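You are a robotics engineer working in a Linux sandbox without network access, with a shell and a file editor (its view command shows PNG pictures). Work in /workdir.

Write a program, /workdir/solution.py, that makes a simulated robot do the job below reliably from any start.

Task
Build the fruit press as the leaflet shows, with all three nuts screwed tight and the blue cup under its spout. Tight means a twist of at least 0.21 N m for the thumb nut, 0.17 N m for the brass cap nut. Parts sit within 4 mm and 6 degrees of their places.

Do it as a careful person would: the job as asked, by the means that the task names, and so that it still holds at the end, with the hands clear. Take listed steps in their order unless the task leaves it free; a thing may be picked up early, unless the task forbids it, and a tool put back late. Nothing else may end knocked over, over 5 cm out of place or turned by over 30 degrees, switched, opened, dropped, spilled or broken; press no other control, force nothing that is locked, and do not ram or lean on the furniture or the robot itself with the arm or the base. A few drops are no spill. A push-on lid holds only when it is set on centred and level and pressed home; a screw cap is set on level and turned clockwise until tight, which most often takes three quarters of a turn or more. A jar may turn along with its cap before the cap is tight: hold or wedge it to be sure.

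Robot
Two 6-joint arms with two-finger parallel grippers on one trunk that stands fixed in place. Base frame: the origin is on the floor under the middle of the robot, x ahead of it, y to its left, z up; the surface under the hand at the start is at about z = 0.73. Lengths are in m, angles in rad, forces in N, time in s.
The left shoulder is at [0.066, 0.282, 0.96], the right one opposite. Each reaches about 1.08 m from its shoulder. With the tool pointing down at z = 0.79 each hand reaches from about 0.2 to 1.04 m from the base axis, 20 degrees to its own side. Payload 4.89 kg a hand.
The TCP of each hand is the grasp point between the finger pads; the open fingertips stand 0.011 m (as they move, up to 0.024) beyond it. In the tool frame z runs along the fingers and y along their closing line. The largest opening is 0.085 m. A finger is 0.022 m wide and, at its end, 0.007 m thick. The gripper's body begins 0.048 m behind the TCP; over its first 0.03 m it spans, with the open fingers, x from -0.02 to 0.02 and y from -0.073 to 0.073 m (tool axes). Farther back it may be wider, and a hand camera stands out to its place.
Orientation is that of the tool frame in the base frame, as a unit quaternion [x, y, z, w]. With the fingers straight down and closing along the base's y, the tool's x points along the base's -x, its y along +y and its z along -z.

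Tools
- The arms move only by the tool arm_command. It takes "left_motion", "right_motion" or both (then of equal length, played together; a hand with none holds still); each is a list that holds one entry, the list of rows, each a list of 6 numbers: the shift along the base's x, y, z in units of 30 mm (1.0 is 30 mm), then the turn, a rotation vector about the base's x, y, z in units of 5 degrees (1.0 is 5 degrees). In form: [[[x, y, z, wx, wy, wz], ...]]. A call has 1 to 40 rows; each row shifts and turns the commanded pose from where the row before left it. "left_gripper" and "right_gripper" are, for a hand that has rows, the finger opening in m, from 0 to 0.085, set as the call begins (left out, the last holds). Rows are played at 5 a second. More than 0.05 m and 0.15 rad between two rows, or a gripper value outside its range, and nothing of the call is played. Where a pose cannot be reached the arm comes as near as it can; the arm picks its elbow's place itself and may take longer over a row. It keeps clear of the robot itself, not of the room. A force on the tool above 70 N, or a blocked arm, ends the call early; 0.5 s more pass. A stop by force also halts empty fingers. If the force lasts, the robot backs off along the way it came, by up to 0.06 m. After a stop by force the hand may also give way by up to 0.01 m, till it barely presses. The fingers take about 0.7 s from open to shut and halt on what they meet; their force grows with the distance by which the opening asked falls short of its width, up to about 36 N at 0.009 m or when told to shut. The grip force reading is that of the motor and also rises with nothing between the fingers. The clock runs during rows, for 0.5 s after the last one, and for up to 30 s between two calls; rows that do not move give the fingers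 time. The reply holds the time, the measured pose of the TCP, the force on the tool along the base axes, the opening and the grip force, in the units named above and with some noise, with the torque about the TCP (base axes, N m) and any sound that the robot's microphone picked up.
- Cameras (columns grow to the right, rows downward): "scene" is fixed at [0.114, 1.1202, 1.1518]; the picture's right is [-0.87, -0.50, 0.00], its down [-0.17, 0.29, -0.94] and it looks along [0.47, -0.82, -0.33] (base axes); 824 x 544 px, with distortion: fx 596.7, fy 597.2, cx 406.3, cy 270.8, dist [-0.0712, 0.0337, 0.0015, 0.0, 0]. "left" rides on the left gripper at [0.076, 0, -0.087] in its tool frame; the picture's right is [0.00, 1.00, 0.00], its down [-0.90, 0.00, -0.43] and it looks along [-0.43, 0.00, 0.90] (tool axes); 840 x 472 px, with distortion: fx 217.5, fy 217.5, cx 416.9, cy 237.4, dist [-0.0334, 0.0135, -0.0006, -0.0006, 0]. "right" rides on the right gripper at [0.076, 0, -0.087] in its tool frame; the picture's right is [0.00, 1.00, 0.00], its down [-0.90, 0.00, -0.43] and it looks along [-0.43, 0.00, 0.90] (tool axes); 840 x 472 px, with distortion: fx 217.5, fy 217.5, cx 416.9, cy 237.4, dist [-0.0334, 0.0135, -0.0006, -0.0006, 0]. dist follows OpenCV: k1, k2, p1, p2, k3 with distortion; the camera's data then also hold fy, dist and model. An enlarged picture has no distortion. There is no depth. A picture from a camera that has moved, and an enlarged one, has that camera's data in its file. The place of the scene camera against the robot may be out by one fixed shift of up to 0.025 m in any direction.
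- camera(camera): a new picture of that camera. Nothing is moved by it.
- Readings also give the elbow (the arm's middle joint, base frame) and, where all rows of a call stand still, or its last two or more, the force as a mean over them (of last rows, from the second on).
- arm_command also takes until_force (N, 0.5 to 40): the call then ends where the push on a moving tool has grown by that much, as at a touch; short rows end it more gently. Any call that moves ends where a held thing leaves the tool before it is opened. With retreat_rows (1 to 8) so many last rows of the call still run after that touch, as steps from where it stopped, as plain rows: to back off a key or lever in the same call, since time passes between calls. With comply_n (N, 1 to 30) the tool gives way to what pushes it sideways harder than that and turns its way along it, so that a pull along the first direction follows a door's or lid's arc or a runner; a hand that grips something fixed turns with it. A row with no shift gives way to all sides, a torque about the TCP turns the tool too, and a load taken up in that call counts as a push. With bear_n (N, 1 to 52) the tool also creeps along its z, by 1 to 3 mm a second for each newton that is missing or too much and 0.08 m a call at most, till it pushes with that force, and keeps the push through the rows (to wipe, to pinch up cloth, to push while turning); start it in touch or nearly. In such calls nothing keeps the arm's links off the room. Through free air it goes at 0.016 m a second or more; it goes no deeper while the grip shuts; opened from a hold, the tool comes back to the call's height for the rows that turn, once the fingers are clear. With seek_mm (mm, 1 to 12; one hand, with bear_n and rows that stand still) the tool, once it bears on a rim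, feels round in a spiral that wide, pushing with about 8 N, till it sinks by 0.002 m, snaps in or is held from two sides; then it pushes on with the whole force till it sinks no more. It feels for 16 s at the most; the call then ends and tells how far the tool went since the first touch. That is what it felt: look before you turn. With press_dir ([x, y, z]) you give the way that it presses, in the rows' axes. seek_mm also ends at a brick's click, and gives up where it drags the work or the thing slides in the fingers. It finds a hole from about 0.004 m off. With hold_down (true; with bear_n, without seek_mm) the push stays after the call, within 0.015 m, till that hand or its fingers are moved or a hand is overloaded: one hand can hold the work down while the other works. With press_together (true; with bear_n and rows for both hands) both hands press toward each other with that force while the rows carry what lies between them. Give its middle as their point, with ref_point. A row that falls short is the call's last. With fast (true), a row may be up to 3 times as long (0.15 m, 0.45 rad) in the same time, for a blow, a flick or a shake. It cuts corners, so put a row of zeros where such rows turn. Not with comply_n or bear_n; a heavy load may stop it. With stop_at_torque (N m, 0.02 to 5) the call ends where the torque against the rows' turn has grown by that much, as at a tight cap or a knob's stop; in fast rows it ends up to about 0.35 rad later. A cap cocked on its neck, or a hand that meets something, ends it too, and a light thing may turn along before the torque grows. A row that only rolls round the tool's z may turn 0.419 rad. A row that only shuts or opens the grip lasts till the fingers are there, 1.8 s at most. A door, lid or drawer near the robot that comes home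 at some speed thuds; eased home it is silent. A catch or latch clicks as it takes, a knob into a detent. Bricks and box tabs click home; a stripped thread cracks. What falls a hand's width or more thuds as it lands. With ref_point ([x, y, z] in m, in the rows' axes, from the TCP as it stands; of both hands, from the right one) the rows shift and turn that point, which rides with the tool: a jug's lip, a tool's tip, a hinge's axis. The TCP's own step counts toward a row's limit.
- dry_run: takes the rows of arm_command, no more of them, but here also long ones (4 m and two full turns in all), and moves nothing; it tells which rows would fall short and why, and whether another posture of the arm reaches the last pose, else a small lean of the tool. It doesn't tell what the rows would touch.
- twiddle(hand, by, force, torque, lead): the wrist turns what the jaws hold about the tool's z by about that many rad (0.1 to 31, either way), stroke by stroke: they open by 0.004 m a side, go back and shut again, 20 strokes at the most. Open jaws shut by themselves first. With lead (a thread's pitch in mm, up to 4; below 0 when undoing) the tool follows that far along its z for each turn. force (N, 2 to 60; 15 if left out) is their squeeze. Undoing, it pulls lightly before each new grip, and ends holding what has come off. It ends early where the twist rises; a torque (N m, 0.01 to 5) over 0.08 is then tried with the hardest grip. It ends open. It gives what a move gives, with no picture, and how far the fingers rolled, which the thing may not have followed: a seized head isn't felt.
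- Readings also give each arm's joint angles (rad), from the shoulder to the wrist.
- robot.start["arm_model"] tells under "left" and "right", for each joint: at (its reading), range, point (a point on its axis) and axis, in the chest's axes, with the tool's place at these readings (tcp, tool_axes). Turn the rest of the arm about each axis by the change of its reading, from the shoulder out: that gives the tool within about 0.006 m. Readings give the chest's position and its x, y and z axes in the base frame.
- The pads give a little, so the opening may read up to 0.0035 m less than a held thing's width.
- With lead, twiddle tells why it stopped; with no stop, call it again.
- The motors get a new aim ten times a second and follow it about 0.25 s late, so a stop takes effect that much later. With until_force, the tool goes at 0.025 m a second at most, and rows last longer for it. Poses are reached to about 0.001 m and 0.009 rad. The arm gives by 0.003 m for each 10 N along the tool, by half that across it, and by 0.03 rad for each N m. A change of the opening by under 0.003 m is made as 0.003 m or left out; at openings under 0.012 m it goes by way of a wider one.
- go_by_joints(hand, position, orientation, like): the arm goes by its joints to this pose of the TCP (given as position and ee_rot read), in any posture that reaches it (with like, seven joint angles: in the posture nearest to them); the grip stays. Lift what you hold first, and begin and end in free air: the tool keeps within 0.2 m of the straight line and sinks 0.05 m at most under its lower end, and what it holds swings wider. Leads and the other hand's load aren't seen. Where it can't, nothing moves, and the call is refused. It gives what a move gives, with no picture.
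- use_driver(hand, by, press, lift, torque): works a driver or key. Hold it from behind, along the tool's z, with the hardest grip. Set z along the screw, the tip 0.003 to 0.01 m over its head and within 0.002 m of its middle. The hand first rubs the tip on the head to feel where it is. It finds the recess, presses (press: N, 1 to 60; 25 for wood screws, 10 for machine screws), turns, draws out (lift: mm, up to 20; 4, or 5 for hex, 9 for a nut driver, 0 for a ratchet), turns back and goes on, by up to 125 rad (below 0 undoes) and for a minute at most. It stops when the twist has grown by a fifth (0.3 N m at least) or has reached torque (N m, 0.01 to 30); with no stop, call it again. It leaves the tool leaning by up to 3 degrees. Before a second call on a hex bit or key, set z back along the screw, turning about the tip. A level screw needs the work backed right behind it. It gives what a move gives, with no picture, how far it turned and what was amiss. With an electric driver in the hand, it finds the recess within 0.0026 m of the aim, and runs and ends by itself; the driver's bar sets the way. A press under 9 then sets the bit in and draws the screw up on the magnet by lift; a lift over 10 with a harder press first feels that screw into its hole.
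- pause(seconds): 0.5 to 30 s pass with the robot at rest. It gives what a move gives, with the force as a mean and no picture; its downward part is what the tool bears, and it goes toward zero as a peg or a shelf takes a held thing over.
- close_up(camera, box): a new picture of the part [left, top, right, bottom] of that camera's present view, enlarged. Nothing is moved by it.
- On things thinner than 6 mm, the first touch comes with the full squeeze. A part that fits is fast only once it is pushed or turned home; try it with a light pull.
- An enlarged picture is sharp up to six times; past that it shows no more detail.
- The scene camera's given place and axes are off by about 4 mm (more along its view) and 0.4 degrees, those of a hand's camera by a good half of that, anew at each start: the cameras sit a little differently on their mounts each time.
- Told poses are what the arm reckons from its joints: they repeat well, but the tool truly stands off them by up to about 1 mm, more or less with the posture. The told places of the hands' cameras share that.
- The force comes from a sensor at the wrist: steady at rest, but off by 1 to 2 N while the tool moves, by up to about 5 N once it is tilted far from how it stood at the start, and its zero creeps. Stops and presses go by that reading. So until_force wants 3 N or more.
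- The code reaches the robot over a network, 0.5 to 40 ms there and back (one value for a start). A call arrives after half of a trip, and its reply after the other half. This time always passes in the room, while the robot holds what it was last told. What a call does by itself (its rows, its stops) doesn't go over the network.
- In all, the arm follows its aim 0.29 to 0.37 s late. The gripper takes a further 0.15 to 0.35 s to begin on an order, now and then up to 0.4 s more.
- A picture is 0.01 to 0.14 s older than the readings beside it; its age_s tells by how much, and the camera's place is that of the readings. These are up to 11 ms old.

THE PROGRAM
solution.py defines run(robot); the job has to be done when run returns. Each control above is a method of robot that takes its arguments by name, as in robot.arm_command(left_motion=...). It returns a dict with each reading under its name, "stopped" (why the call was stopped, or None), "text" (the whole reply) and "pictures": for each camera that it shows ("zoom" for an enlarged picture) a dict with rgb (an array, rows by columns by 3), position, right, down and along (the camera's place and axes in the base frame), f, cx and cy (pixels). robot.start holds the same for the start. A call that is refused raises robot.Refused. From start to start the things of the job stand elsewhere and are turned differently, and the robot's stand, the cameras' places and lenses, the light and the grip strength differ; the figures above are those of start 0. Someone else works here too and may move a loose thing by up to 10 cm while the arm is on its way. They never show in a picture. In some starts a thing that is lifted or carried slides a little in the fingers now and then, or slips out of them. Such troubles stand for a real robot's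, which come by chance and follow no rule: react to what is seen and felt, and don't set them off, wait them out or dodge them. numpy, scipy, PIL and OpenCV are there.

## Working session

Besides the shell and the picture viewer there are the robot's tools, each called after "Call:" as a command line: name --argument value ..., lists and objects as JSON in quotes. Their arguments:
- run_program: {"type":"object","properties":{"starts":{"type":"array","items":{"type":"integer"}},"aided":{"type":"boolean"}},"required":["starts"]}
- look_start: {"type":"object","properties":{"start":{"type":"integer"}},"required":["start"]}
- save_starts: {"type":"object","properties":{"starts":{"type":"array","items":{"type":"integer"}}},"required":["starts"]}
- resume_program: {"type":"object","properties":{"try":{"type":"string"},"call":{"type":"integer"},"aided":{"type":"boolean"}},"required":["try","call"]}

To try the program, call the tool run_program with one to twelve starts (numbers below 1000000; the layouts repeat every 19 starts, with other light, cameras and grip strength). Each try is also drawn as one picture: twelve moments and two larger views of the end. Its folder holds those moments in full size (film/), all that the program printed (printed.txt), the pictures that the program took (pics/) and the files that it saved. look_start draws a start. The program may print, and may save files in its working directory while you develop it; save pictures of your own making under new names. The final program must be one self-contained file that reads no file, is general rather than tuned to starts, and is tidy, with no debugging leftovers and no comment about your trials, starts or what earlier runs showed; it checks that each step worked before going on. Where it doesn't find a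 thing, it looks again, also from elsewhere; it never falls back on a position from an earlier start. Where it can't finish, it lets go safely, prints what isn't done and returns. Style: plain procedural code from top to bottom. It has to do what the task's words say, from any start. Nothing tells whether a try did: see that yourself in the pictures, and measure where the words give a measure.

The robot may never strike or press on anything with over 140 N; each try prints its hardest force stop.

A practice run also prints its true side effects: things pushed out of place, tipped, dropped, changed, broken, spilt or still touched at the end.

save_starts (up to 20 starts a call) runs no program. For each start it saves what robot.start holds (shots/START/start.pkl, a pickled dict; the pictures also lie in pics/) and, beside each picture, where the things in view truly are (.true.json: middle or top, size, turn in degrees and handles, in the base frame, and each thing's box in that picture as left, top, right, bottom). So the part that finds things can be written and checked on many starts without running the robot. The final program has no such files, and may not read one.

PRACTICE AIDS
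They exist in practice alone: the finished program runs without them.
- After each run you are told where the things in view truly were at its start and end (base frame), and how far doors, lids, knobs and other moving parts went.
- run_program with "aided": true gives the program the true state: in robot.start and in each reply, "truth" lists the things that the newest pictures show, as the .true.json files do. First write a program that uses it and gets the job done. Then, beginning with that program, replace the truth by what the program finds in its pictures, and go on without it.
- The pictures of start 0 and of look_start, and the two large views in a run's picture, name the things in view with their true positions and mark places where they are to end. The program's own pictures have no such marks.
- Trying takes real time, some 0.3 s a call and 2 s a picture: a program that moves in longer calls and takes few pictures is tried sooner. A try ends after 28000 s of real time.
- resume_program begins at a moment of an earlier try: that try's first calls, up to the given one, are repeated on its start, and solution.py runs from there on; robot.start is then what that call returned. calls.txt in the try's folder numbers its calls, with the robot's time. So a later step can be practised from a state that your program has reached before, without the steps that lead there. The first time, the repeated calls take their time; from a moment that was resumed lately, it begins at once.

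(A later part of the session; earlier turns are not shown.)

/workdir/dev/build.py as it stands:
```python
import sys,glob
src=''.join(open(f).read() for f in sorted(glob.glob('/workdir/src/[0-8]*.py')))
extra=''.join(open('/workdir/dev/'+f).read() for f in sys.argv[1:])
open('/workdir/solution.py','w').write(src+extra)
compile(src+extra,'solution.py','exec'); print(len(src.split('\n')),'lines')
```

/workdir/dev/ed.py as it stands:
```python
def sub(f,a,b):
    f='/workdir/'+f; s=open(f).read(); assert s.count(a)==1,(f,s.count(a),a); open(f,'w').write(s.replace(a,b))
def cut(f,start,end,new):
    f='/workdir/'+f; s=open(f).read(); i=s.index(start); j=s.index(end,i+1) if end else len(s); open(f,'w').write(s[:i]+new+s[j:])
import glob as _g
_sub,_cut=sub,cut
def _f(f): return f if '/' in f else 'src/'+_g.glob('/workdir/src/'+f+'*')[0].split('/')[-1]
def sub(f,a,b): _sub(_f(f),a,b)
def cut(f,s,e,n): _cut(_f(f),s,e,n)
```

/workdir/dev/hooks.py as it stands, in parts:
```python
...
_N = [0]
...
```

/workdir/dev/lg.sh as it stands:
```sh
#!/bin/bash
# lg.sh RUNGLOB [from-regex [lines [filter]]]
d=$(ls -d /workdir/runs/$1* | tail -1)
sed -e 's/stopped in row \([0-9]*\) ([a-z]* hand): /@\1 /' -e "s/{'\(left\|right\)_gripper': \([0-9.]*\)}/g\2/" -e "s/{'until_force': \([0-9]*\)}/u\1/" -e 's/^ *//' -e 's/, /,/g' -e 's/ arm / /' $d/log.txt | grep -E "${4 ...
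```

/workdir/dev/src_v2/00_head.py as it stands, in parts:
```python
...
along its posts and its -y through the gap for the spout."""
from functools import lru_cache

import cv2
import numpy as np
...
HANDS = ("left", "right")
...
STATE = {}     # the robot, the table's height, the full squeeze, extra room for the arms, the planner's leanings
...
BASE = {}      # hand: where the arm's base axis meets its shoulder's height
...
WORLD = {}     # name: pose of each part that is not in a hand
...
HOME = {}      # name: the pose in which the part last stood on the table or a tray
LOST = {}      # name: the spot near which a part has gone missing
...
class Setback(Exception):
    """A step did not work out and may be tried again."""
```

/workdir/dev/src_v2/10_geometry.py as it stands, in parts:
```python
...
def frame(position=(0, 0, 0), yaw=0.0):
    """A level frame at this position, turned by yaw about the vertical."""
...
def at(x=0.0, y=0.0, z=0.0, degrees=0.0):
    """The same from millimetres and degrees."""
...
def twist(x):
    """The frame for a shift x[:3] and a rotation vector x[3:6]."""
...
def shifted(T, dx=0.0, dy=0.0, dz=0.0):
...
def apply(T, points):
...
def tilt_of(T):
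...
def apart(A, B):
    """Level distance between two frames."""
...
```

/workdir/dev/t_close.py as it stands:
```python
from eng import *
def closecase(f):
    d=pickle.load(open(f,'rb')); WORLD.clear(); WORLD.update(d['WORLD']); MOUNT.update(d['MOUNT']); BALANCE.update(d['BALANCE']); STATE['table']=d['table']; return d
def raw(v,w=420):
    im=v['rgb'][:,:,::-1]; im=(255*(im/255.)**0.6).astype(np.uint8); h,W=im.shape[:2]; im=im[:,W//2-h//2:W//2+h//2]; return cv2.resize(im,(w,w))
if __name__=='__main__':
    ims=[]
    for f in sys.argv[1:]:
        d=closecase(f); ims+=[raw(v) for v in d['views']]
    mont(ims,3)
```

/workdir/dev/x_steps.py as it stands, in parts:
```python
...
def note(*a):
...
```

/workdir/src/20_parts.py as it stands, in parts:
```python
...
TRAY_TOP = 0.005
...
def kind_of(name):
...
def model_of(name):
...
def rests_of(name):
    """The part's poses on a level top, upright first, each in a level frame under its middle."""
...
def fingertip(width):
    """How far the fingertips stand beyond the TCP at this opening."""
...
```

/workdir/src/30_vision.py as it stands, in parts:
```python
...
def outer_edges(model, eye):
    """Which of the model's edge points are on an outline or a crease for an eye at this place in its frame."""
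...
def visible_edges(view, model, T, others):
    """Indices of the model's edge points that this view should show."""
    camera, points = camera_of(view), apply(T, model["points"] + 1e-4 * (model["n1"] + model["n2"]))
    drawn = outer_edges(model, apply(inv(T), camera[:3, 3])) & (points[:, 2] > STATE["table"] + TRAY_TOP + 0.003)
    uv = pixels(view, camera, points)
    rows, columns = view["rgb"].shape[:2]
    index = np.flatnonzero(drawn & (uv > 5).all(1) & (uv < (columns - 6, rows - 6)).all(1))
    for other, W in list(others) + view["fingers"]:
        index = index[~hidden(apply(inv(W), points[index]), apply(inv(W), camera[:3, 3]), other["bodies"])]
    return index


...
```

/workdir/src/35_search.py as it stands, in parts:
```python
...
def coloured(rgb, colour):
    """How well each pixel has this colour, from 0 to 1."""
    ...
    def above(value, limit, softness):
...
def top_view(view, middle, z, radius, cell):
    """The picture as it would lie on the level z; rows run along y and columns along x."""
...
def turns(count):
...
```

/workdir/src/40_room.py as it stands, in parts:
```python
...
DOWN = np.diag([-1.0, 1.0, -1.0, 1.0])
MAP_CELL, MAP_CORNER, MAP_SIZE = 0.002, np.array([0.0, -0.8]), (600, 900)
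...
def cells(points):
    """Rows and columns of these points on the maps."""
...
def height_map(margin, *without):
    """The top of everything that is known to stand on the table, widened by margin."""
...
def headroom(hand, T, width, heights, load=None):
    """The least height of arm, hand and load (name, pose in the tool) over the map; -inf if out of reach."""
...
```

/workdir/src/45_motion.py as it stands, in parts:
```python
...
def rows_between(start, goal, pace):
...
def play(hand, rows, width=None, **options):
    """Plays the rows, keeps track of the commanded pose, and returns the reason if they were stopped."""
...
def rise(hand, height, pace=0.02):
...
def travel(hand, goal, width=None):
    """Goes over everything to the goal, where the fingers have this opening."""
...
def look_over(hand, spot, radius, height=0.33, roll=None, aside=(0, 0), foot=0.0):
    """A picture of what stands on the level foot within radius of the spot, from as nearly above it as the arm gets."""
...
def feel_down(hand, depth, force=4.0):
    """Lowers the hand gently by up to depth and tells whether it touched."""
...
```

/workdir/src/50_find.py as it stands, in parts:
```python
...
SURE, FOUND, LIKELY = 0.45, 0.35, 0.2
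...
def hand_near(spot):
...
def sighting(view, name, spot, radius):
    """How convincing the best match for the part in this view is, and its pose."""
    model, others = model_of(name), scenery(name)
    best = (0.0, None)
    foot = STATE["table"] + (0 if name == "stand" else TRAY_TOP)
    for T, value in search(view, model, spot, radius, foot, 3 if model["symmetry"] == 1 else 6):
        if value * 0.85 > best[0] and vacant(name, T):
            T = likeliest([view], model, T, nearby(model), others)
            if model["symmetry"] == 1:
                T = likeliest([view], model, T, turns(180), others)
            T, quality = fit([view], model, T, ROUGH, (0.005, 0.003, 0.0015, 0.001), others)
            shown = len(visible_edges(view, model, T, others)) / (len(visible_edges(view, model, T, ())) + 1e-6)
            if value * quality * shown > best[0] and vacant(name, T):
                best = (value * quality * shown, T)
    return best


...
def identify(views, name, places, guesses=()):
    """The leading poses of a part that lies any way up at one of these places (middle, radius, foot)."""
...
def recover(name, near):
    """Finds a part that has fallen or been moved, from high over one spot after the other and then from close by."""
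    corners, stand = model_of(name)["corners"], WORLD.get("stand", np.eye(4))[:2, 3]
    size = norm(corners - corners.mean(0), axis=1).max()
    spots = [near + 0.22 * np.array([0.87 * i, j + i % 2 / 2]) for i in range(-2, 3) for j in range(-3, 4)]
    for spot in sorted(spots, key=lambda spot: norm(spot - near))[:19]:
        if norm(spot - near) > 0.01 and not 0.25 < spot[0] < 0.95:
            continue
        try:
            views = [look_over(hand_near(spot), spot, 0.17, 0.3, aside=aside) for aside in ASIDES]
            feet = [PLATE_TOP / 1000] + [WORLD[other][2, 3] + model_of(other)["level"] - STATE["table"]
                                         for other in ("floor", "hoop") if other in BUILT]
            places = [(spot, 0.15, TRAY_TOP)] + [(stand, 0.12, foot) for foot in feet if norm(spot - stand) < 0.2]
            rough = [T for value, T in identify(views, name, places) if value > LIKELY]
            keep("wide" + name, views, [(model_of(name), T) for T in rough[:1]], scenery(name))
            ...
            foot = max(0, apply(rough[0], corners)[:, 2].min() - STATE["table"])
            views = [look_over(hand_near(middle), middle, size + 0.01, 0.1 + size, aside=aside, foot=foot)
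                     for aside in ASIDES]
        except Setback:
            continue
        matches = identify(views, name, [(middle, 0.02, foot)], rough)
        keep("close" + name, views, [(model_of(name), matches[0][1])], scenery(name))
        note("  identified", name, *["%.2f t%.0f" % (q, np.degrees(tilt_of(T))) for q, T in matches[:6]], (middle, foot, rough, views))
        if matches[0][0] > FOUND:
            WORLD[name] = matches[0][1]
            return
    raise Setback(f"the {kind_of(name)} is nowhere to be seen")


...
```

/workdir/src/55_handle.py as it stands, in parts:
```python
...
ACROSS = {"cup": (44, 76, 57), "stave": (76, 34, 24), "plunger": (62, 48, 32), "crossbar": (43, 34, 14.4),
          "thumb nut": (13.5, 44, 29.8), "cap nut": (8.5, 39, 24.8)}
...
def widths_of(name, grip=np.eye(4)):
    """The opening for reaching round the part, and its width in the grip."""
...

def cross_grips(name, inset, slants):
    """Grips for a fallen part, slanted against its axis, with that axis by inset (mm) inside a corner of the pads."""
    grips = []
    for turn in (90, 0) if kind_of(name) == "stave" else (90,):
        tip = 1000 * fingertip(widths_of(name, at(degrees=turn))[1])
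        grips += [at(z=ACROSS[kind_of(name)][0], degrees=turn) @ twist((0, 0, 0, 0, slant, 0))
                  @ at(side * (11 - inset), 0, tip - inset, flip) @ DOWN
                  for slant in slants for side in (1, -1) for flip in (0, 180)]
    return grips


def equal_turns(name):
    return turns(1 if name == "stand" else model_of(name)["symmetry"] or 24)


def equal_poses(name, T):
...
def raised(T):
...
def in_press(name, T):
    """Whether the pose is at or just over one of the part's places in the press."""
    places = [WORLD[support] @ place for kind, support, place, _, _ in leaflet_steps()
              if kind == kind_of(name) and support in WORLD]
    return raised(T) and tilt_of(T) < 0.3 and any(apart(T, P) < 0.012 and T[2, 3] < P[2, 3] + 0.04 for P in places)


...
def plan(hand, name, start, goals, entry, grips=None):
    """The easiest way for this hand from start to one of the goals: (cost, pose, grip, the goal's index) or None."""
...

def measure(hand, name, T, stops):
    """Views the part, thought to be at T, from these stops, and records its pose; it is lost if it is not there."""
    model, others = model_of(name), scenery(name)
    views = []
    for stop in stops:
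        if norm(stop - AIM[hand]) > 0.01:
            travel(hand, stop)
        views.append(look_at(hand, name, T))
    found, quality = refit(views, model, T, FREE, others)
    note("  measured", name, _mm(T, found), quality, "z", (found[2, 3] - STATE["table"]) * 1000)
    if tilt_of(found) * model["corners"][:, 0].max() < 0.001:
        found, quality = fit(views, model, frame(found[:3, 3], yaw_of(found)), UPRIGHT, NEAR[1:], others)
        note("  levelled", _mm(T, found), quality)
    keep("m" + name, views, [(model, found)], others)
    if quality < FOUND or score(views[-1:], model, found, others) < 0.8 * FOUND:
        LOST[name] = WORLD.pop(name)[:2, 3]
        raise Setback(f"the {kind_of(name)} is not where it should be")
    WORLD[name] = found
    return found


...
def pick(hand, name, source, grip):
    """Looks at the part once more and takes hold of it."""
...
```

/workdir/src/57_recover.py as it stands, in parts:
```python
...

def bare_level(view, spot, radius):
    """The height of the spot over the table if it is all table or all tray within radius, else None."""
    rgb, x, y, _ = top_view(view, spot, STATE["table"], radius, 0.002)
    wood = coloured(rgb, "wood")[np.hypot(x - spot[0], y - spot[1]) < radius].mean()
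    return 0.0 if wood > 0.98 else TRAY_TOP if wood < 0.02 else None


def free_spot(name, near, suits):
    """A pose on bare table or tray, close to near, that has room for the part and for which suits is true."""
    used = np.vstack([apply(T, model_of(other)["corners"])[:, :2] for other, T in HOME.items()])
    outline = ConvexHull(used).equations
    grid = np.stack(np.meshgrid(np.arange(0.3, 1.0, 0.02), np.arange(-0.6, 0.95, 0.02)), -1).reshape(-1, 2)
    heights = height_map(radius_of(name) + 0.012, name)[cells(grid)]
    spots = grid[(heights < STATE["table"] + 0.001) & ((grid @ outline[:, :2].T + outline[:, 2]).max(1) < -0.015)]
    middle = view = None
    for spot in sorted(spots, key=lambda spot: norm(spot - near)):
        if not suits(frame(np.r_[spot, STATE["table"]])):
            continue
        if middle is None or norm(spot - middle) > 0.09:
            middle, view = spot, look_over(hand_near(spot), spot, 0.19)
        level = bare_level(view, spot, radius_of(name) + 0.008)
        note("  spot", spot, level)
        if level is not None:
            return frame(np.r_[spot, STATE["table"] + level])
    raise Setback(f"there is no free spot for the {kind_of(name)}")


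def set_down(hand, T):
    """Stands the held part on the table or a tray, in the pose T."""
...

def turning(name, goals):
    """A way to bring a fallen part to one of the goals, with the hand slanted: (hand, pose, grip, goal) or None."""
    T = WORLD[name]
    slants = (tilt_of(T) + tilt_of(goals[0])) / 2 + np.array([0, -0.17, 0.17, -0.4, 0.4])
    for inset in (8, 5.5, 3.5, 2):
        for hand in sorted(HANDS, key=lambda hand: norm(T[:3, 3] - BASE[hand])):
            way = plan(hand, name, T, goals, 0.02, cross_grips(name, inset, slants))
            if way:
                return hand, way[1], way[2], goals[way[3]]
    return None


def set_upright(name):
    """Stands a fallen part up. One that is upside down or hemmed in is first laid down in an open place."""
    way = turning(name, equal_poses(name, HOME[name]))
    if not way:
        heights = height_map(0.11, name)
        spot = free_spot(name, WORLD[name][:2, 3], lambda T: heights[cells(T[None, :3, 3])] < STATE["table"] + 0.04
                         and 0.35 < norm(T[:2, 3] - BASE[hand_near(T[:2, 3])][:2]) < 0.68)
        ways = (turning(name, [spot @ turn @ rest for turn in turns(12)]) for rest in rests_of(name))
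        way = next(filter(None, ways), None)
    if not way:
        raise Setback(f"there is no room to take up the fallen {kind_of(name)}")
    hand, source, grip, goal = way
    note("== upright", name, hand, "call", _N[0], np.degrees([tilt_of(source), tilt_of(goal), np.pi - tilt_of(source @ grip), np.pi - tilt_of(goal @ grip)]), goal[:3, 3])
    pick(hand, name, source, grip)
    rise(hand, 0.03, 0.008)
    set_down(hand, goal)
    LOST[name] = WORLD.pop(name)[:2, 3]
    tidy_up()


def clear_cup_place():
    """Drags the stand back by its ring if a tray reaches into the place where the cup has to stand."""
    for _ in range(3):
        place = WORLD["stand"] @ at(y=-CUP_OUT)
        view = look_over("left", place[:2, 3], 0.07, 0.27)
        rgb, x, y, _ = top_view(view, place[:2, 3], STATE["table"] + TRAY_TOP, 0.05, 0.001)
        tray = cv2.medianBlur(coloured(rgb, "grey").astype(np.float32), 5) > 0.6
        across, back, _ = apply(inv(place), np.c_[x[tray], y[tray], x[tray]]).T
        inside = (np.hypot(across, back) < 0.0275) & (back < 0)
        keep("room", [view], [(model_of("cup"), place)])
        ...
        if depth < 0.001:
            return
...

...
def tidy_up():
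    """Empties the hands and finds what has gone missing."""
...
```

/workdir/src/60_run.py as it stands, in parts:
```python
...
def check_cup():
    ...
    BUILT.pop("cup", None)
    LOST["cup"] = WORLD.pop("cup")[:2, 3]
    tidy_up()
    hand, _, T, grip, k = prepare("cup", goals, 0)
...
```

View /workdir/m.png

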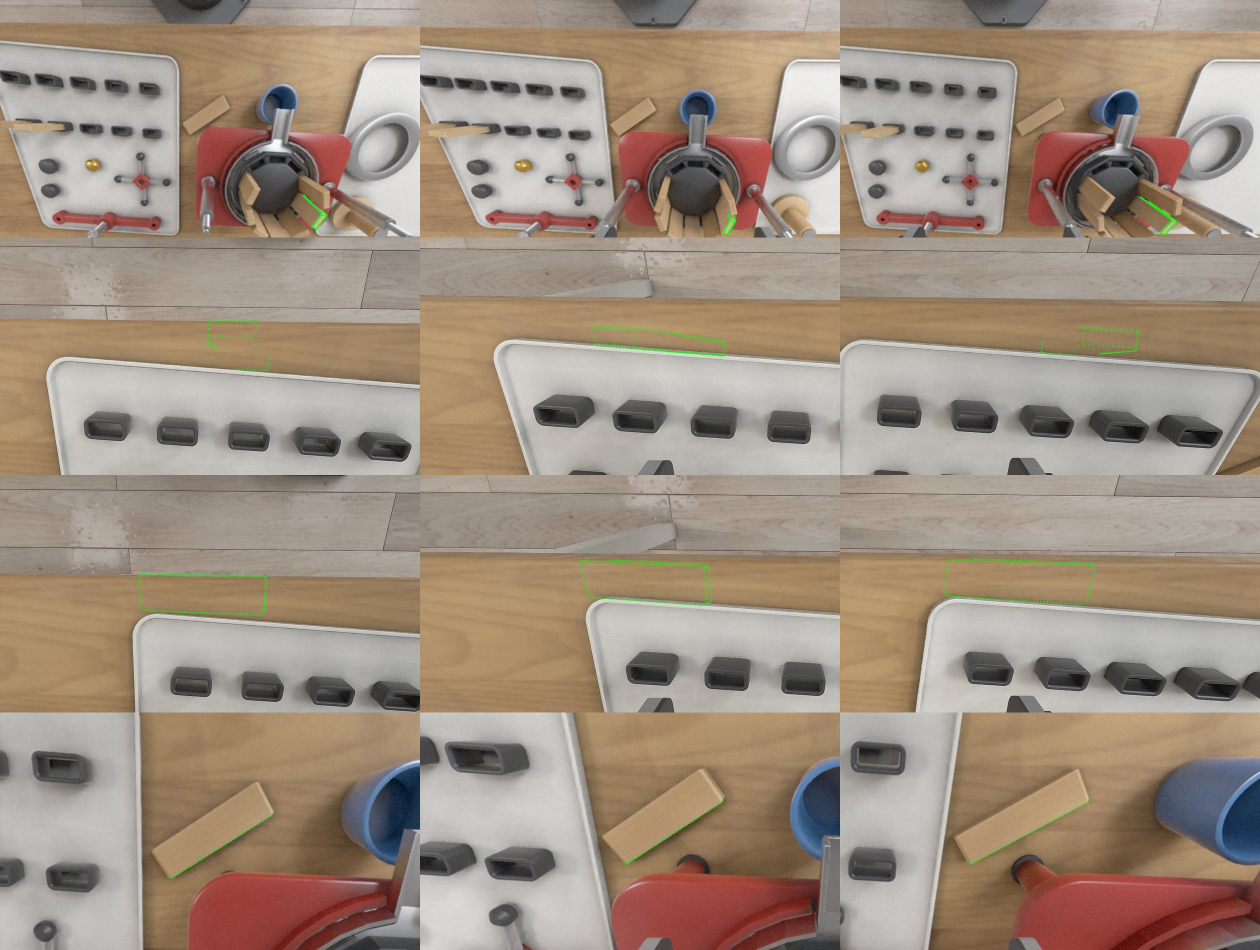

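```bash
cd /workdir/runs; for d in 0[23]*_start*; do [ -f $d/log.txt ] && grep -H -B2 "not in the fingers" $d/log.txt | grep -v "^--" | sed -e 's/log.txt.//' -e 's/  */ /g' | cut -c1-230; done | grep -v "^038" | head -50; ls -d */ | wc -l
```

```text
027_start21/ #137 257s arm l n=5 [0.698, 0.3215, 0.8657] F [0.0, -1.0, -3.0] w 0.0068 26.4 
027_start21/ #138 259s arm l n=15 [0.698, 0.3212, 1.0069] F [0.3, -0.4, 0.6] w 0.0 21.5 stopped in row 5 (left hand): the held thing left the tool
027_start21/SETBACK the pan is not in the fingers any more call 138
027_start23/ #69 147s arm l n=5 [0.6941, 0.6767, 0.7947] F [0.6, 0.0, -3.3] w 0.0056 26.8 
027_start23/ #70 150s arm l n=26 [0.656, 0.4986, 1.0151] F [0.8, 0.3, -0.4] w 0.0 22.6 stopped in row 12 (left hand): the held thing left the tool
027_start23/SETBACK the pan is not in the fingers any more call 70
027_start24/ #330 545s arm l n=5 [0.5748, 0.4498, 0.7994] F [0.3, -0.9, -1.4] w 0.0168 30.1 
027_start24/ #331 546s arm l n=22 [0.5754, 0.45, 0.9446] F [-0.1, -0.2, -0.7] w 0.0 24.1 stopped in row 6 (left hand): the held thing left the tool
027_start24/SETBACK the hoop is not in the fingers any more call 331
027_start24/ #569 1405s arm l n=2 {'left_gripper': 0.0} [0.6159, 0.2498, 1.0462] F [-0.1, 1.2, 0.0] w 0.0245 29.8 
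027_start24/ #570 1406s arm l n=5 [0.6164, 0.2499, 1.0768] F [0.6, -0.5, -0.6] w 0.0 21.4 stopped in row 5 (left hand): the held thing left the tool
027_start24/SETBACK the cap nut is not in the fingers any more call 570
027_start28/ #178 370s arm l n=5 [0.531, 0.2387, 0.8703] F [-0.8, -0.5, -3.6] w 0.006 27.9 
027_start28/ #179 372s arm l n=15 [0.5305, 0.2392, 1.0057] F [-0.4, -0.6, -0.5] w 0.0 23.0 stopped in row 5 (left hand): the held thing left the tool
027_start28/SETBACK the pan is not in the fingers any more call 179
029_start20/ return play(hand, rows_between(AIM[hand], goal, pace) + [STILL] * (1 + ("until_force" in options)), width, **options)
029_start20/ File "solution.py", line 700, in play
029_start20/ raise Setback(f"the {kind_of(name)} is not in the fingers any more")
029_start20/<run_path>.Setback: the hoop is not in the fingers any more
030_start20/ #310 514s arm l n=2 {'left_gripper': 0.0} [0.601, 0.4279, 0.7682] F [0.2, 1.2, 0.6] w 0.0168 31.6 
030_start20/ #311 516s arm l n=5 [0.6015, 0.4273, 0.7982] F [0.3, 0.5, -0.9] w 0.0 25.6 stopped in row 5 (left hand): the held thing left the tool
030_start20/SETBACK the hoop is not in the fingers any more
037_start43/ #405 704s arm l n=2 {'left_gripper': 0.0} [0.6766, -0.1513, 0.7657] F [-0.5, 0.0, 0.3] w 0.0288 30.4 
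037_start43/ #406 706s arm l n=5 [0.6766, -0.1515, 0.7953] F [-0.7, -0.1, -0.3] w 0.0 22.9 stopped in row 5 (left hand): the held thing left the tool
037_start43/SETBACK the thumb nut is not in the fingers any more call 406
037_start44/ #316 562s arm l n=5 [0.5513, 0.478, 0.7982] F [0.8, -0.6, -1.2] w 0.0173 27.9 
037_start44/ #317 564s arm l n=21 [0.5525, 0.4759, 0.8702] F [0.1, -0.7, 0.1] w 0.0 22.6 stopped in row 4 (left hand): the held thing left the tool
037_start44/SETBACK the hoop is not in the fingers any more call 317
037_start44/ #329 584s arm l n=5 [0.5585, 0.3861, 0.7989] F [0.4, -0.7, -1.1] w 0.0173 28.0 
037_start44/ #330 586s arm l n=20 [0.5593, 0.3768, 0.9456] F [-0.1, -0.5, 0.4] w 0.0 22.2 stopped in row 7 (left hand): the held thing left the tool heard: thud
037_start44/SETBACK the hoop is not in the fingers any more call 330
037_start56/ #247 431s arm l n=5 [0.3732, -0.241, 0.8562] F [0.6, -0.3, -0.1] w 0.0088 29.3 
037_start56/ #248 433s arm l n=28 [0.4062, -0.1143, 0.8868] F [-0.2, 0.1, -0.5] w 0.0 24.4 stopped in row 8 (left hand): the held thing left the tool
037_start56/SETBACK the stave is not in the fingers any more call 248
037_start58/ #175 335s arm l n=5 [0.515, -0.165, 0.8559] F [0.0, 0.8, -0.4] w 0.0089 28.5 
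037_start58/ #176 338s arm l n=26 [0.6249, 0.0111, 1.0248] F [0.3, 1.1, 0.0] w 0.0 22.6 stopped in row 13 (left hand): the held thing left the tool heard: thud
037_start58/SETBACK the stave is not in the fingers any more call 176
037_start58/ #268 492s arm l n=5 [0.5074, -0.2768, 0.8543] F [0.3, 0.9, -0.4] w 0.0089 28.0 
037_start58/ #269 496s arm l n=29 [0.5981, 0.051, 0.9387] F [0.0, 0.6, 0.6] w 0.0 22.5 stopped in row 17 (left hand): the held thing left the tool heard: thud
037_start58/SETBACK the stave is not in the fingers any more call 269
77
```

```bash
cd /workdir/dev; python - <<'E'
from ed import *
sub('30_vision','''    drawn = outer_edges(model, apply(inv(T), camera[:3, 3])) & (points[:, 2] > STATE["table"] + TRAY_TOP + 0.003)
''','''    foot = np.clip(points[:, 2].min(), STATE["table"], STATE["table"] + TRAY_TOP)
    drawn = outer_edges(model, apply(inv(T), camera[:3, 3])) & (points[:, 2] > foot + 0.003)
''')
sub('50_find','''    for spot in sorted(spots, key=lambda spot: norm(spot - near))[:19]:
''','''    best = (0.0, None)
    for k, spot in enumerate(sorted(spots, key=lambda spot: norm(spot - near))[:19]):
        if best[0] > (SURE if k < 4 else FOUND):
            break
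''')
sub('50_find','''        if matches[0][0] > FOUND:
            WORLD[name] = matches[0][1]
            return
    raise Setback(f"the {kind_of(name)} is nowhere to be seen")
''','''        best = max(best, matches[0], key=lambda match: match[0])
    if best[0] < FOUND:
        raise Setback(f"the {kind_of(name)} is nowhere to be seen")
    WORLD[name] = best[1]
''')
cut('55_handle','def cross_grips','def equal_turns','''def cross_grips(name, height, inset, slants):
    """Grips at this height on a fallen part, slanted against its axis, which is by inset inside the pads' corner."""
    grips = []
    for turn in (90, 0) if kind_of(name) == "stave" else (90,):
        tip = 1000 * fingertip(widths_of(name, at(degrees=turn))[1])
        grips += [at(z=height, degrees=turn) @ twist((0, 0, 0, 0, slant, 0))
                  @ at(side * (11 - inset), 0, tip - inset, flip) @ DOWN
                  for slant in slants for side in (1, -1) for flip in (0, 180)]
    return grips


''')
cut('57_recover','def turning(name, goals)','def clear_cup_place','''def turning(name, goals):
    """A way to bring a fallen part to one of the goals, with the hand slanted: (hand, pose, grip, goal) or None."""
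    poses, heights = [WORLD[name]], [ACROSS[kind_of(name)][0]]
    if kind_of(name) == "stave":
        poses.append(WORLD[name] @ at(z=88) @ DOWN)
        heights += [44, 60] * int(tilt_of(goals[0]) > 1)
    for inset, height, T in product((8, 5.5, 3.5, 2), heights, sorted(poses, key=tilt_of)):
        slants = (tilt_of(T) + tilt_of(goals[0])) / 2 + np.array([0, -0.17, 0.17, -0.4, 0.4])
        for hand in sorted(HANDS, key=lambda hand: norm(T[:3, 3] - BASE[hand])):
            way = plan(hand, name, T, goals, 0.02, cross_grips(name, height, inset, slants))
            if way:
                return hand, way[1], way[2], goals[way[3]]
    return None


def slide_out(name):
    """Presses the shut fingers on a part that is hemmed in, and slides it to a more open place."""
    points = apply(WORLD[name], model_of(name)["points"])
    low, top = points[:, 2].min(), np.r_[points.mean(0)[:2], points[:, 2].max()]
    hand, heights = hand_near(top[:2]), height_map(0.003, name)
    rgb, x, y, _ = top_view(look_over(hand, top[:2], 0.16, 0.28), top, low, 0.16, MAP_CELL)
    steps = (cv2.medianBlur(coloured(rgb, "wood").astype(np.float32), 5) > 0.5) != (low < STATE["table"] + 0.003)
    steps = np.c_[x[steps], y[steps]]
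    barred = heights > low + 0.003
    barred[cells(steps[outside(steps, points) > 0.008])] = True
    room = cv2.distanceTransform(np.uint8(heights < top[2] + 0.02), cv2.DIST_L2, 5) * MAP_CELL
    shifts = [np.array([dx, dy, 0]) for dx, dy in product(np.arange(-10, 11) * 0.01, repeat=2)]
    presses = [frame(top) @ turn @ twist((0, 0, 0, 0, lean, 0)) @ frame((0, 0, fingertip(0))) @ DOWN
               for lean in (0, 0.25, -0.25, 0.5, -0.5) for turn in turns(12)]
    for shift in sorted(shifts, key=lambda shift: 0.2 * norm(shift) - min(room[cells(points + shift)].mean(), 0.08)):
        if not shift.any():
            break
        if max(barred[cells(points + s * shift)].mean() for s in np.linspace(0.2, 1, 9)) > 0.01:
            continue
        for T in presses:
            if all(headroom(hand, shifted(T, *s * shift), 0, heights) > 0.002 for s in (0, 0.33, 0.67, 1)):
                note("== slide", name, hand, "call", _N[0], shift * 1000, np.degrees(np.pi - tilt_of(T)))
                travel(hand, shifted(T, dz=0.02), 0)
                if feel_down(hand, 0.03):
                    play(hand, rows_between(T, shifted(T, *shift), 0.004), bear_n=7)
                rise(hand, 0.03, 0.01)
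                LOST[name] = (WORLD.pop(name)[:3, 3] * 0 + top + shift)[:2]
                return
    raise Setback(f"there is no room to take up the fallen {kind_of(name)}")


def set_upright(name):
    """Stands a fallen part up. One that is upside down or hemmed in is first brought to lie in an open place."""
    way = turning(name, equal_poses(name, HOME[name]))
    if not way:
        heights = height_map(0.11, name)
        spot = free_spot(name, WORLD[name][:2, 3], lambda T: heights[cells(T[None, :3, 3])] < STATE["table"] + 0.04
                         and 0.35 < norm(T[:2, 3] - BASE[hand_near(T[:2, 3])][:2]) < 0.68)
        ways = (turning(name, [spot @ turn @ rest for turn in turns(12)]) for rest in rests_of(name)[:2])
        way = next(filter(None, ways), None)
    if way:
        hand, source, grip, goal = way
        note("== upright", name, hand, "call", _N[0], np.degrees([tilt_of(source), tilt_of(goal), np.pi - tilt_of(source @ grip), np.pi - tilt_of(goal @ grip)]), goal[:3, 3])
        pick(hand, name, source, grip)
        rise(hand, 0.03, 0.008)
        set_down(hand, goal)
        lose(name)
    else:
        slide_out(name)
    tidy_up()


''')
sub('57_recover','''                LOST[name] = (WORLD.pop(name)[:3, 3] * 0 + top + shift)[:2]
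''','''                WORLD[name] = shifted(WORLD[name], *shift)
''')
sub('57_recover','''        lose(name)
    else:
        slide_out(name)
''','''    else:
        slide_out(name)
    lose(name)
''')
sub('57_recover','''def bare_level(''','''def outside(spots, points):
    """How far each spot lies outside the outline of these points, seen from above."""
    outline = ConvexHull(points[:, :2]).equations
    return (spots @ outline[:, :2].T + outline[:, 2]).max(1)


def bare_level(''')
sub('57_recover','''model_of(other)["corners"])[:, :2] for other, T in HOME.items()])
    outline = ConvexHull(used).equations
''','''model_of(other)["corners"]) for other, T in HOME.items()])
''')
sub('57_recover','''& ((grid @ outline[:, :2].T + outline[:, 2]).max(1) < -0.015)]''','''& (outside(grid, used) < -0.015)]''')
sub('55_handle','''        LOST[name] = WORLD.pop(name)[:2, 3]
''','''        lose(name)
''')
sub('60_run','''    LOST["cup"] = WORLD.pop("cup")[:2, 3]
''','''    lose("cup")
''')
sub('55_handle','''def measure(hand''','''def lose(name):
    """Marks a part as one that has to be looked for anew."""
    LOST[name] = apply(WORLD.pop(name), model_of(name)["corners"].mean(0))[:2]


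def measure(hand''')
sub('00_head','from functools import lru_cache\n','from functools import lru_cache\nfrom itertools import product\n')
E
cat > /tmp/a.py <<'E'
import sys; sys.path.insert(0,'/workdir/dev')
from t_close import *
for f in sorted(glob.glob('/workdir/runs/040*/close*.pkl'))[1::3]:
    d=closecase(f); name=d['name']
    print(f[-9:],[('%.2f t%.0f'%(q,np.degrees(tilt_of(T))),T[:3,3].round(3)) for q,T in identify(d['views'],name,[(d['middle'],0.02,d['foot'])],d['rough'])])
E
python /tmp/a.py; python t_id.py x 14 16 32 12 19 23; python build.py hooks.py x_steps.py
```

```text
e0296.pkl [('0.38 t22', array([ 0.459, -0.163,  0.741])), ('0.33 t77', array([ 0.442, -0.27 ,  0.744])), ('0.33 t103', array([ 0.442, -0.184,  0.764]))]
e0341.pkl [('0.86 t90', array([0.539, 0.08 , 0.735])), ('0.86 t90', array([0.585, 0.005, 0.735])), ('0.23 t8', array([0.552, 0.071, 0.743]))]
14 stave 5 21s  | 0.47 [-2 -6  7] t90 | 0.46 [-2 -2  7] t92
16 stave 2 31s  | 0.76 [ 28 -58   9] t91 | 0.76 [ 28 -58   9] t90 | 0.09 [-52 -34  70] t96
32 stave 9 25s  | 0.79 [ -42 -164    9] t90 | 0.78 [ -42 -164    9] t90
12 stave 9 24s  | 0.78 [29  7  4] t91 | 0.78 [29  7  4] t89 | 0.32 [ 16  18 106] t19
19 stave 0 22s  | 0.94 [-77  58   9] t90 | 0.94 [-77  58   9] t90 | 0.88 [ 37 -30   9] t90
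23 stave 0 27s  | 0.70 [-52  39   9] t90 | 0.70 [-52  39   9] t90 | 0.67 [-27  33  19] t97
1775 lines
```

```bash
cd /workdir/dev; echo '{"first":12,"last":19,"from":"040_start58","pre":"lose(\"stave 5\")"}' > cfg.json; cat cfg.json
```

```text
{"first":12,"last":19,"from":"040_start58","pre":"lose(\"stave 5\")"}
```

Call:
resume_program --try "040_start58" --call 382

```text
start 58: the program ran to its end; ended at 1021 s after 13 calls; force stops 0; side effects: none; picture: runs/041_start58/film.png
truly, at the start (base frame, m): fruit press stand middle [0.671, 0.154, 0.846], turned -92.0 degrees; tasting cup middle [0.515, 0.35, 0.762], turned -90.0 degrees; juice pan middle [0.712, 0.533, 0.746], turned -90.0 degrees; basket floor middle [0.542, 0.553, 0.745], turned -90.0 degrees; wooden stave middle [0.521, -0.053, 0.779], turned -94.0 degrees; wooden stave middle [0.518, -0.109, 0.779], turned -94.0 degrees; wooden stave middle [0.514, -0.165, 0.779], turned -94.0 degrees; wooden stave middle [0.51, -0.221, 0.779], turned -94.0 degrees; wooden stave middle [0.507, -0.277, 0.779], turned -94.0 degrees; wooden stave middle [0.591, -0.058, 0.779], turned -94.0 degrees; wooden stave middle [0.588, -0.113, 0.779], turned -94.0 degrees; wooden stave middle [0.584, -0.169, 0.779], turned -94.0 degrees; wooden stave middle [0.58, -0.225, 0.779], turned -94.0 degrees; wooden stave middle [0.577, -0.281, 0.779], turned -94.0 degrees; basket hoop middle [0.615, 0.377, 0.745], turned -90.0 degrees; press plunger middle [0.757, 0.37, 0.78], turned -90.0 degrees
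truly, at the end (base frame, m): fruit press stand middle [0.631, 0.075, 0.846], turned -52.0 degrees; tasting cup middle [0.512, 0.069, 0.757], turned -92.0 degrees; juice pan middle [0.614, 0.062, 0.811], turned -50.0 degrees; basket floor middle [0.814, 0.059, 0.774], turned -145.0 degrees; wooden stave middle [0.908, 0.065, 0.734], turned 87.0 degrees; wooden stave middle [0.903, 0.048, 0.743], turned 130.0 degrees; wooden stave middle [0.803, 0.086, 0.828], turned 75.0 degrees; wooden stave middle [0.475, 0.26, 0.742], turned 178.0 degrees; wooden stave middle [0.869, 0.108, 0.765], turned -153.0 degrees; wooden stave middle [0.925, 0.08, 0.752], turned 125.0 degrees; wooden stave middle [0.87, 0.02, 0.795], turned 40.0 degrees; wooden stave middle [0.597, -0.269, 0.779], turned -94.0 degrees; wooden stave middle [0.593, -0.325, 0.779], turned -95.0 degrees; basket hoop middle [0.615, 0.377, 0.745], turned -90.0 degrees; press plunger middle [0.757, 0.37, 0.78], turned -90.0 degrees; press beam middle [0.795, -0.226, 0.784], turned -94.0 degrees
```

```bash
cd /workdir/dev; W=220 ./lg.sh 041 . 30; for r in 037_start58 040_start58 041_start58; do echo $r; wc -l ../runs/$r/calls.txt; grep -E "^ *(1|100|176|269|270|300|382|383) " ../runs/$r/calls.txt | cut -c1-100; done
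```

```text
STEP 12 after call 382 real 318
#383 977s l n=14  [0.6066,0.0422,1.0301] F [0.0,1.3,-0.1] w 0.0219 0.1 
#384 979s l n=2 g0.085 [0.6067,0.0423,1.0301] F [-0.2,1.0,-0.1] w 0.0853 0.1 
#386 981s l n=7  [0.5773,0.1324,1.0302] F [0.0,1.2,0.6] w 0.0853 0.1 
#388 984s l n=10  [0.5772,-0.0475,1.0304] F [-0.3,1.6,-0.3] w 0.0853 0.0 
#390 1016s l n=10  [0.497,0.0698,0.9244] F [0.0,0.8,0.4] w 0.0853 0.1 
#392 1019s l n=7  [0.4677,0.1605,0.9248] F [-0.2,0.1,0.5] w 0.0853 0.1 
#394 1021s l n=10  [0.4665,-0.0196,0.9248] F [-0.3,1.8,0.1] w 0.0853 0.1 
identified stave 5 0.48 t89 0.48 t89 0.37 t9
found again stave 5 [422.27  32.81 804.48] 89.01
FAIL Traceback (most recent call last):
File "solution.py",line 1835,in run
if not persist(install,*step):
~~~~~~~^^^^^^^^^^^^^^^^
File "solution.py",line 1748,in persist
action(*arguments)
~~~~~~^^^^^^^^^^^^
File "solution.py",line 1704,in install
hand,name,source,grip,k = prepare(kind,goals,entry)
~~~~~~~^^^^^^^^^^^^^^^^^^^^
File "solution.py",line 1693,in prepare
set_upright(tilted[0])
~~~~~~~~~~~^^^^^^^^^^^
File "solution.py",line 1585,in set_upright
way = turning(name,equal_poses(name,HOME[name]))
File "solution.py",line 1546,in turning
way = plan(hand,name,T,goals,0.02,cross_grips(name,height,inset,slants))
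File "solution.py",line 1216,in plan
picks = ranked(hand,name,sources,grip,hover_height(name))
File "solution.py",line 1194,in ranked
without = [name] + list(BUILT) * in_press(name,poses[0])
037_start58
343 ../runs/037_start58/calls.txt
1 10.4 s arm_command
100 209.7 s arm_command
176 338.5 s arm_command
269 495.7 s arm_command
270 498.3 s arm_command
300 584.7 s arm_command
040_start58
400 ../runs/040_start58/calls.txt
1 10.4 s arm_command
100 209.7 s arm_command
176 338.5 s arm_command
269 495.7 s arm_command
270 498.3 s arm_command
300 671.2 s close_up
382 970.9 s close_up
383 976.8 s arm_command
041_start58
395 ../runs/041_start58/calls.txt
1 10.4 s arm_command
100 209.7 s arm_command
176 338.5 s arm_command
269 498.4 s arm_command
270 501.0 s arm_command
300 673.4 s close_up
382 973.5 s close_up
383 977.0 s arm_command
```

View /workdir/runs/041_start58/film.png

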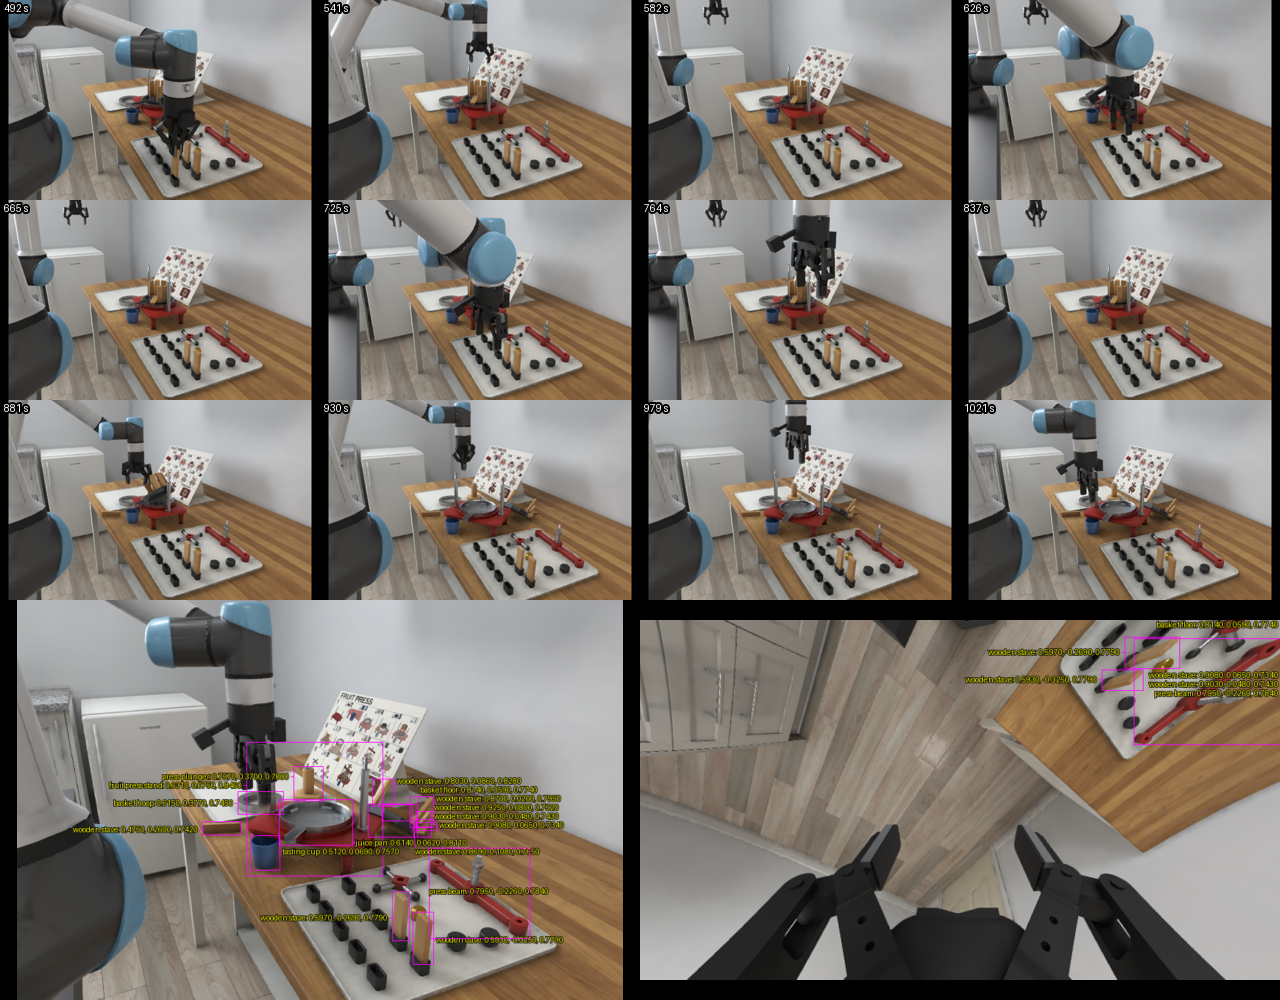

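```bash
cd /workdir/dev; tail -4 ../runs/041*/log.txt; python - <<'E'
from ed import *
sub('55_handle','''    return raised(T) and tilt_of(T) < 0.3 and any(apart(T, P) < 0.012 and T[2, 3] < P[2, 3] + 0.04 for P in places)
''','''    return raised(T) and any(tilt_of(T) < 0.3 and apart(T, P) < 0.012 and T[2, 3] < P[2, 3] + 0.04 for P in places)
''')
E
python build.py hooks.py x_steps.py; echo '{"first":10,"last":19,"from":"037_start58","state":"S269"}' > cfg.json
```

```text
  File "solution.py", line 1194, in ranked
    without = [name] + list(BUILT) * in_press(name, poses[0])
                       ~~~~~~~~~~~~^~~~~~~~~~~~~~~~~~~~~~~~~~
TypeError: can't multiply sequence by non-int of type 'numpy.bool'
1775 lines
```

Call:
resume_program --try "037_start58" --call 269

```text
start 58: the program ran to its end; ended at 1448 s after 326 calls; force stops 0; side effects: none; picture: runs/042_start58/film.png
truly, at the start (base frame, m): fruit press stand middle [0.671, 0.154, 0.846], turned -92.0 degrees; tasting cup middle [0.515, 0.35, 0.762], turned -90.0 degrees; juice pan middle [0.712, 0.533, 0.746], turned -90.0 degrees; basket floor middle [0.542, 0.553, 0.745], turned -90.0 degrees; wooden stave middle [0.521, -0.053, 0.779], turned -94.0 degrees; wooden stave middle [0.518, -0.109, 0.779], turned -94.0 degrees; wooden stave middle [0.514, -0.165, 0.779], turned -94.0 degrees; wooden stave middle [0.51, -0.221, 0.779], turned -94.0 degrees; wooden stave middle [0.507, -0.277, 0.779], turned -94.0 degrees; wooden stave middle [0.591, -0.058, 0.779], turned -94.0 degrees; wooden stave middle [0.588, -0.113, 0.779], turned -94.0 degrees; wooden stave middle [0.584, -0.169, 0.779], turned -94.0 degrees; wooden stave middle [0.58, -0.225, 0.779], turned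 -94.0 degrees; wooden stave middle [0.577, -0.281, 0.779], turned -94.0 degrees; basket hoop middle [0.615, 0.377, 0.745], turned -90.0 degrees; press plunger middle [0.757, 0.37, 0.78], turned -90.0 degrees
truly, at the end (base frame, m): fruit press stand middle [0.671, 0.154, 0.846], turned -92.0 degrees; tasting cup middle [0.546, 0.159, 0.757], turned -107.0 degrees; juice pan middle [0.651, 0.154, 0.811], turned -92.0 degrees; basket floor middle [0.671, 0.153, 0.814], turned 161.0 degrees; wooden stave middle [0.685, 0.106, 0.853], turned 17.0 degrees; wooden stave middle [0.658, 0.201, 0.853], turned 17.0 degrees; wooden stave middle [0.632, 0.183, 0.853], turned 53.0 degrees; wooden stave middle [0.713, 0.182, 0.853], turned -56.0 degrees; wooden stave middle [0.688, 0.2, 0.853], turned -20.0 degrees; wooden stave middle [0.655, 0.106, 0.853], turned -19.0 degrees; wooden stave middle [0.63, 0.125, 0.853], turned -55.0 degrees; wooden stave middle [0.621, 0.154, 0.853], turned -91.0 degrees; basket hoop middle [0.671, 0.154, 0.891], turned -129.0 degrees; press plunger middle [0.671, 0.154, 0.87], turned -108.0 degrees; press beam middle [0.671, 0.154, 0.979], turned -92.0 degrees; cross handle middle [0.684, -0.091, 0.743], turned -94.0 degrees
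Setback: the stave does not go down to its place.
Setback: the hoop is not where it should be.
Setback: the hoop is not in the fingers any more.
Setback: there is no free spot for the handwheel.
Setback: there is no free spot for the handwheel.
Setback: there is no free spot for the handwheel.
Setback: there is no free spot for the handwheel.
Setback: there is no free spot for the handwheel.
Setback: there is no free spot for the handwheel.
Setback: there is no free spot for the handwheel.
Setback: there is no free spot for the handwheel.
GIVEUP 18
```

```bash
cd /workdir/dev; W=200 ./lg.sh 042 . 200 '^[^#]' | grep -vE "^(levelled|at grip|spot)" | head -90
```

```text
STEP 10 after call 269 real 7
identified stave 5 0.65 t0 0.19 t19 0.14 t8
found again stave 5 [642.82  51.46 800.48] 0.01
== stave 5 left call 282 rolls 0.4 1.14
measured stave 5 [-0.0 0.2 0.2 | 0.1 0.0 0.2] 0.74 z 70.65
hold [-0.1 -0.5 -0.3 | -0.0 0.0 -0.0] 0.74 0.74 0.7
support floor [0.3 0.2 0.0 | 0.0 0.0 0.1] 0.51
down [-0.5 0.3 0.6 | 0.1 -0.0 -0.1]
measured stave 5 [-0.6 1.5 0.8 | 0.2 -0.0 0.4] 0.76 z 79.76
misfit stave 5 0.42
STEP 11 after call 303 real 159
== stave 1 left call 303 rolls -0.91 -0.73
measured stave 1 [0.7 -0.8 0.5 | 0.1 -0.1 -0.2] 0.82 z 5.48
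hold [0.2 0.7 0.9 | -0.0 -0.0 -0.0] 0.79 0.79 0.78
support floor [-0.0 0.3 0.0 | 0.0 0.0 0.0] 0.54
down [-0.6 0.4 1.8 | -0.1 -0.1 -0.5]
measured stave 1 [-0.5 -1.0 0.0 | 0.2 -0.1 -0.2] 0.79 z 79.0
misfit stave 1 0.36
STEP 12 after call 323 real 197
== stave 0 left call 323 rolls -0.86 -1.4
measured stave 0 [0.4 -1.1 0.2 | 0.2 -0.0 -0.2] 0.67 z 5.21
hold [0.7 4.2 -1.7 | 2.2 -0.1 -0.0] 0.74 0.81 0.81
support floor [0.2 -0.1 0.0 | 0.0 0.0 0.0] 0.51
down [0.5 -0.0 16.6 | 0.0 0.0 -0.5]
hold [-0.1 0.6 0.2 | 0.2 -0.0 -0.0] 0.79 0.79 0.79
support floor [-0.2 0.1 0.0 | 0.0 0.0 -0.1] 0.5
down [0.3 0.2 16.6 | -0.2 0.3 -0.4]
hold [0.2 0.1 0.1 | 0.1 -0.0 -0.0] 0.77 0.77 0.77
support floor [0.1 -0.1 0.0 | 0.0 0.0 0.1] 0.53
down [0.2 -0.4 16.8 | -0.1 0.3 -0.5]
hold [-0.2 0.3 0.2 | 0.1 -0.0 -0.0] 0.79 0.79 0.79
support floor [0.0 -0.1 0.0 | 0.0 0.0 -0.0] 0.54
down [0.2 -0.1 17.0 | 0.0 0.3 -0.5]
hold [0.2 -0.3 0.1 | -0.0 0.0 0.0] 0.77 0.77 0.77
support floor [0.1 -0.1 0.0 | 0.0 0.0 0.1] 0.53
down [0.3 -0.2 17.1 | -0.1 0.0 -0.6]
hold [-0.1 0.2 0.1 | 0.0 -0.0 -0.0] 0.75 0.75 0.75
support floor [-0.0 -0.0 0.0 | 0.0 0.0 -0.1] 0.54
down [0.4 -0.1 17.0 | -0.1 0.0 -0.5]
SETBACK the stave does not go down to its place call 373
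hold [-0.5 -4.5 -1.3 | -2.2 0.2 0.0] 0.71 0.77 0.76
down [0.2 0.2 -0.0 | 0.0 0.1 -0.5]
== stave 0 left call 380 rolls -0.87 -1.4
measured stave 0 [-0.1 -0.1 0.6 | 0.1 -0.3 0.2] 0.67 z 5.86
hold [0.4 1.3 -0.2 | 0.5 -0.0 -0.0] 0.79 0.8 0.79
support floor [0.0 -0.0 0.0 | 0.0 0.0 0.1] 0.51
down [-0.6 -0.2 0.9 | 0.2 -0.0 -0.2]
measured stave 0 [-1.4 -1.4 1.0 | -0.3 0.2 -0.2] 0.81 z 79.99
misfit stave 0 0.44
STEP 13 after call 400 real 343
== hoop left call 400 rolls -0.0 -0.83
measured hoop [-0.4 -0.2 0.1 | 0.3 -0.1 0.0] 0.35 z 5.13
SETBACK the hoop is not where it should be call 405
identified hoop 0.49 t0 0.32 t179
found again hoop [548.04 415.03 734.87] 0.16
== hoop left call 418 rolls 0.1 -0.71
measured hoop [-0.3 -0.0 0.2 | -0.0 -0.1 0.0] 0.58 z 5.06
SETBACK the hoop is not in the fingers any more call 427
identified hoop 0.48 t0 0.32 t179 0.00 t15
found again hoop [549.37 416.03 734.75] 0.17
== hoop left call 440 rolls 1.32 1.14
measured hoop [-0.2 -0.0 0.2 | 0.4 0.1 0.0] 0.6 z 5.01
hold [-0.1 0.1 0.0 | 0.1 -0.2 -0.0] 0.65 0.66 0.66
support stand [-0.4 -0.5 0.0 | 0.0 0.0 -0.3] 0.63
down [0.1 0.3 10.7 | 0.0 -0.3 -0.2]
measured hoop [0.9 4.0 3.9 | -4.0 0.1 0.0] 0.72 z 154.89
misfit hoop 1.64
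down [0.4 2.1 7.1 | -3.1 0.2 -0.1]
down [0.0 0.8 1.3 | 0.8 0.0 -0.1]
measured hoop [0.9 4.2 0.5 | -0.3 -0.2 0.0] 0.72 z 151.46
misfit hoop 1.08
down [0.3 0.1 1.0 | 0.2 0.8 -0.2]
measured hoop [0.1 1.7 0.9 | -0.2 -0.2 -0.0] 0.72 z 151.86
misfit hoop 0.51
STEP 14 after call 487 real 577
== plunger left call 487 rolls -0.12 -0.1
measured plunger [0.4 -0.3 -0.7 | 0.1 0.1 0.0] 0.47 z 4.28
hold [-0.0 -0.0 -0.1 | 0.0 0.0 0.0] 0.4 0.4 0.4
support stand [0.2 0.5 0.0 | 0.0 0.0 0.1] 0.62
down [0.1 -0.4 -0.8 | 0.8 -0.1 -0.4]
measured plunger [-0.2 0.6 0.2 | -0.0 -0.2 -0.0] 0.57 z 95.16
misfit plunger 0.19
STEP 15 after call 508 real 607
== crossbar left call 508 rolls -0.32 -0.69
measured crossbar [1.0 -1.6 -1.3 | 0.2 0.2 0.1] 0.57 z 3.74
hold [-0.5 -0.2 0.7 | -0.1 -0.2 -0.1] 0.43 0.43 0.43
support stand [-0.4 0.1 0.0 | 0.0 0.0 0.0] 0.6
down [-0.2 -0.1 -0.3 | -0.0 0.1 0.2]
measured crossbar [0.2 0.0 -0.5 | 0.2 -0.0 0.2] 0.53 z 199.47
misfit crossbar 0.14
```

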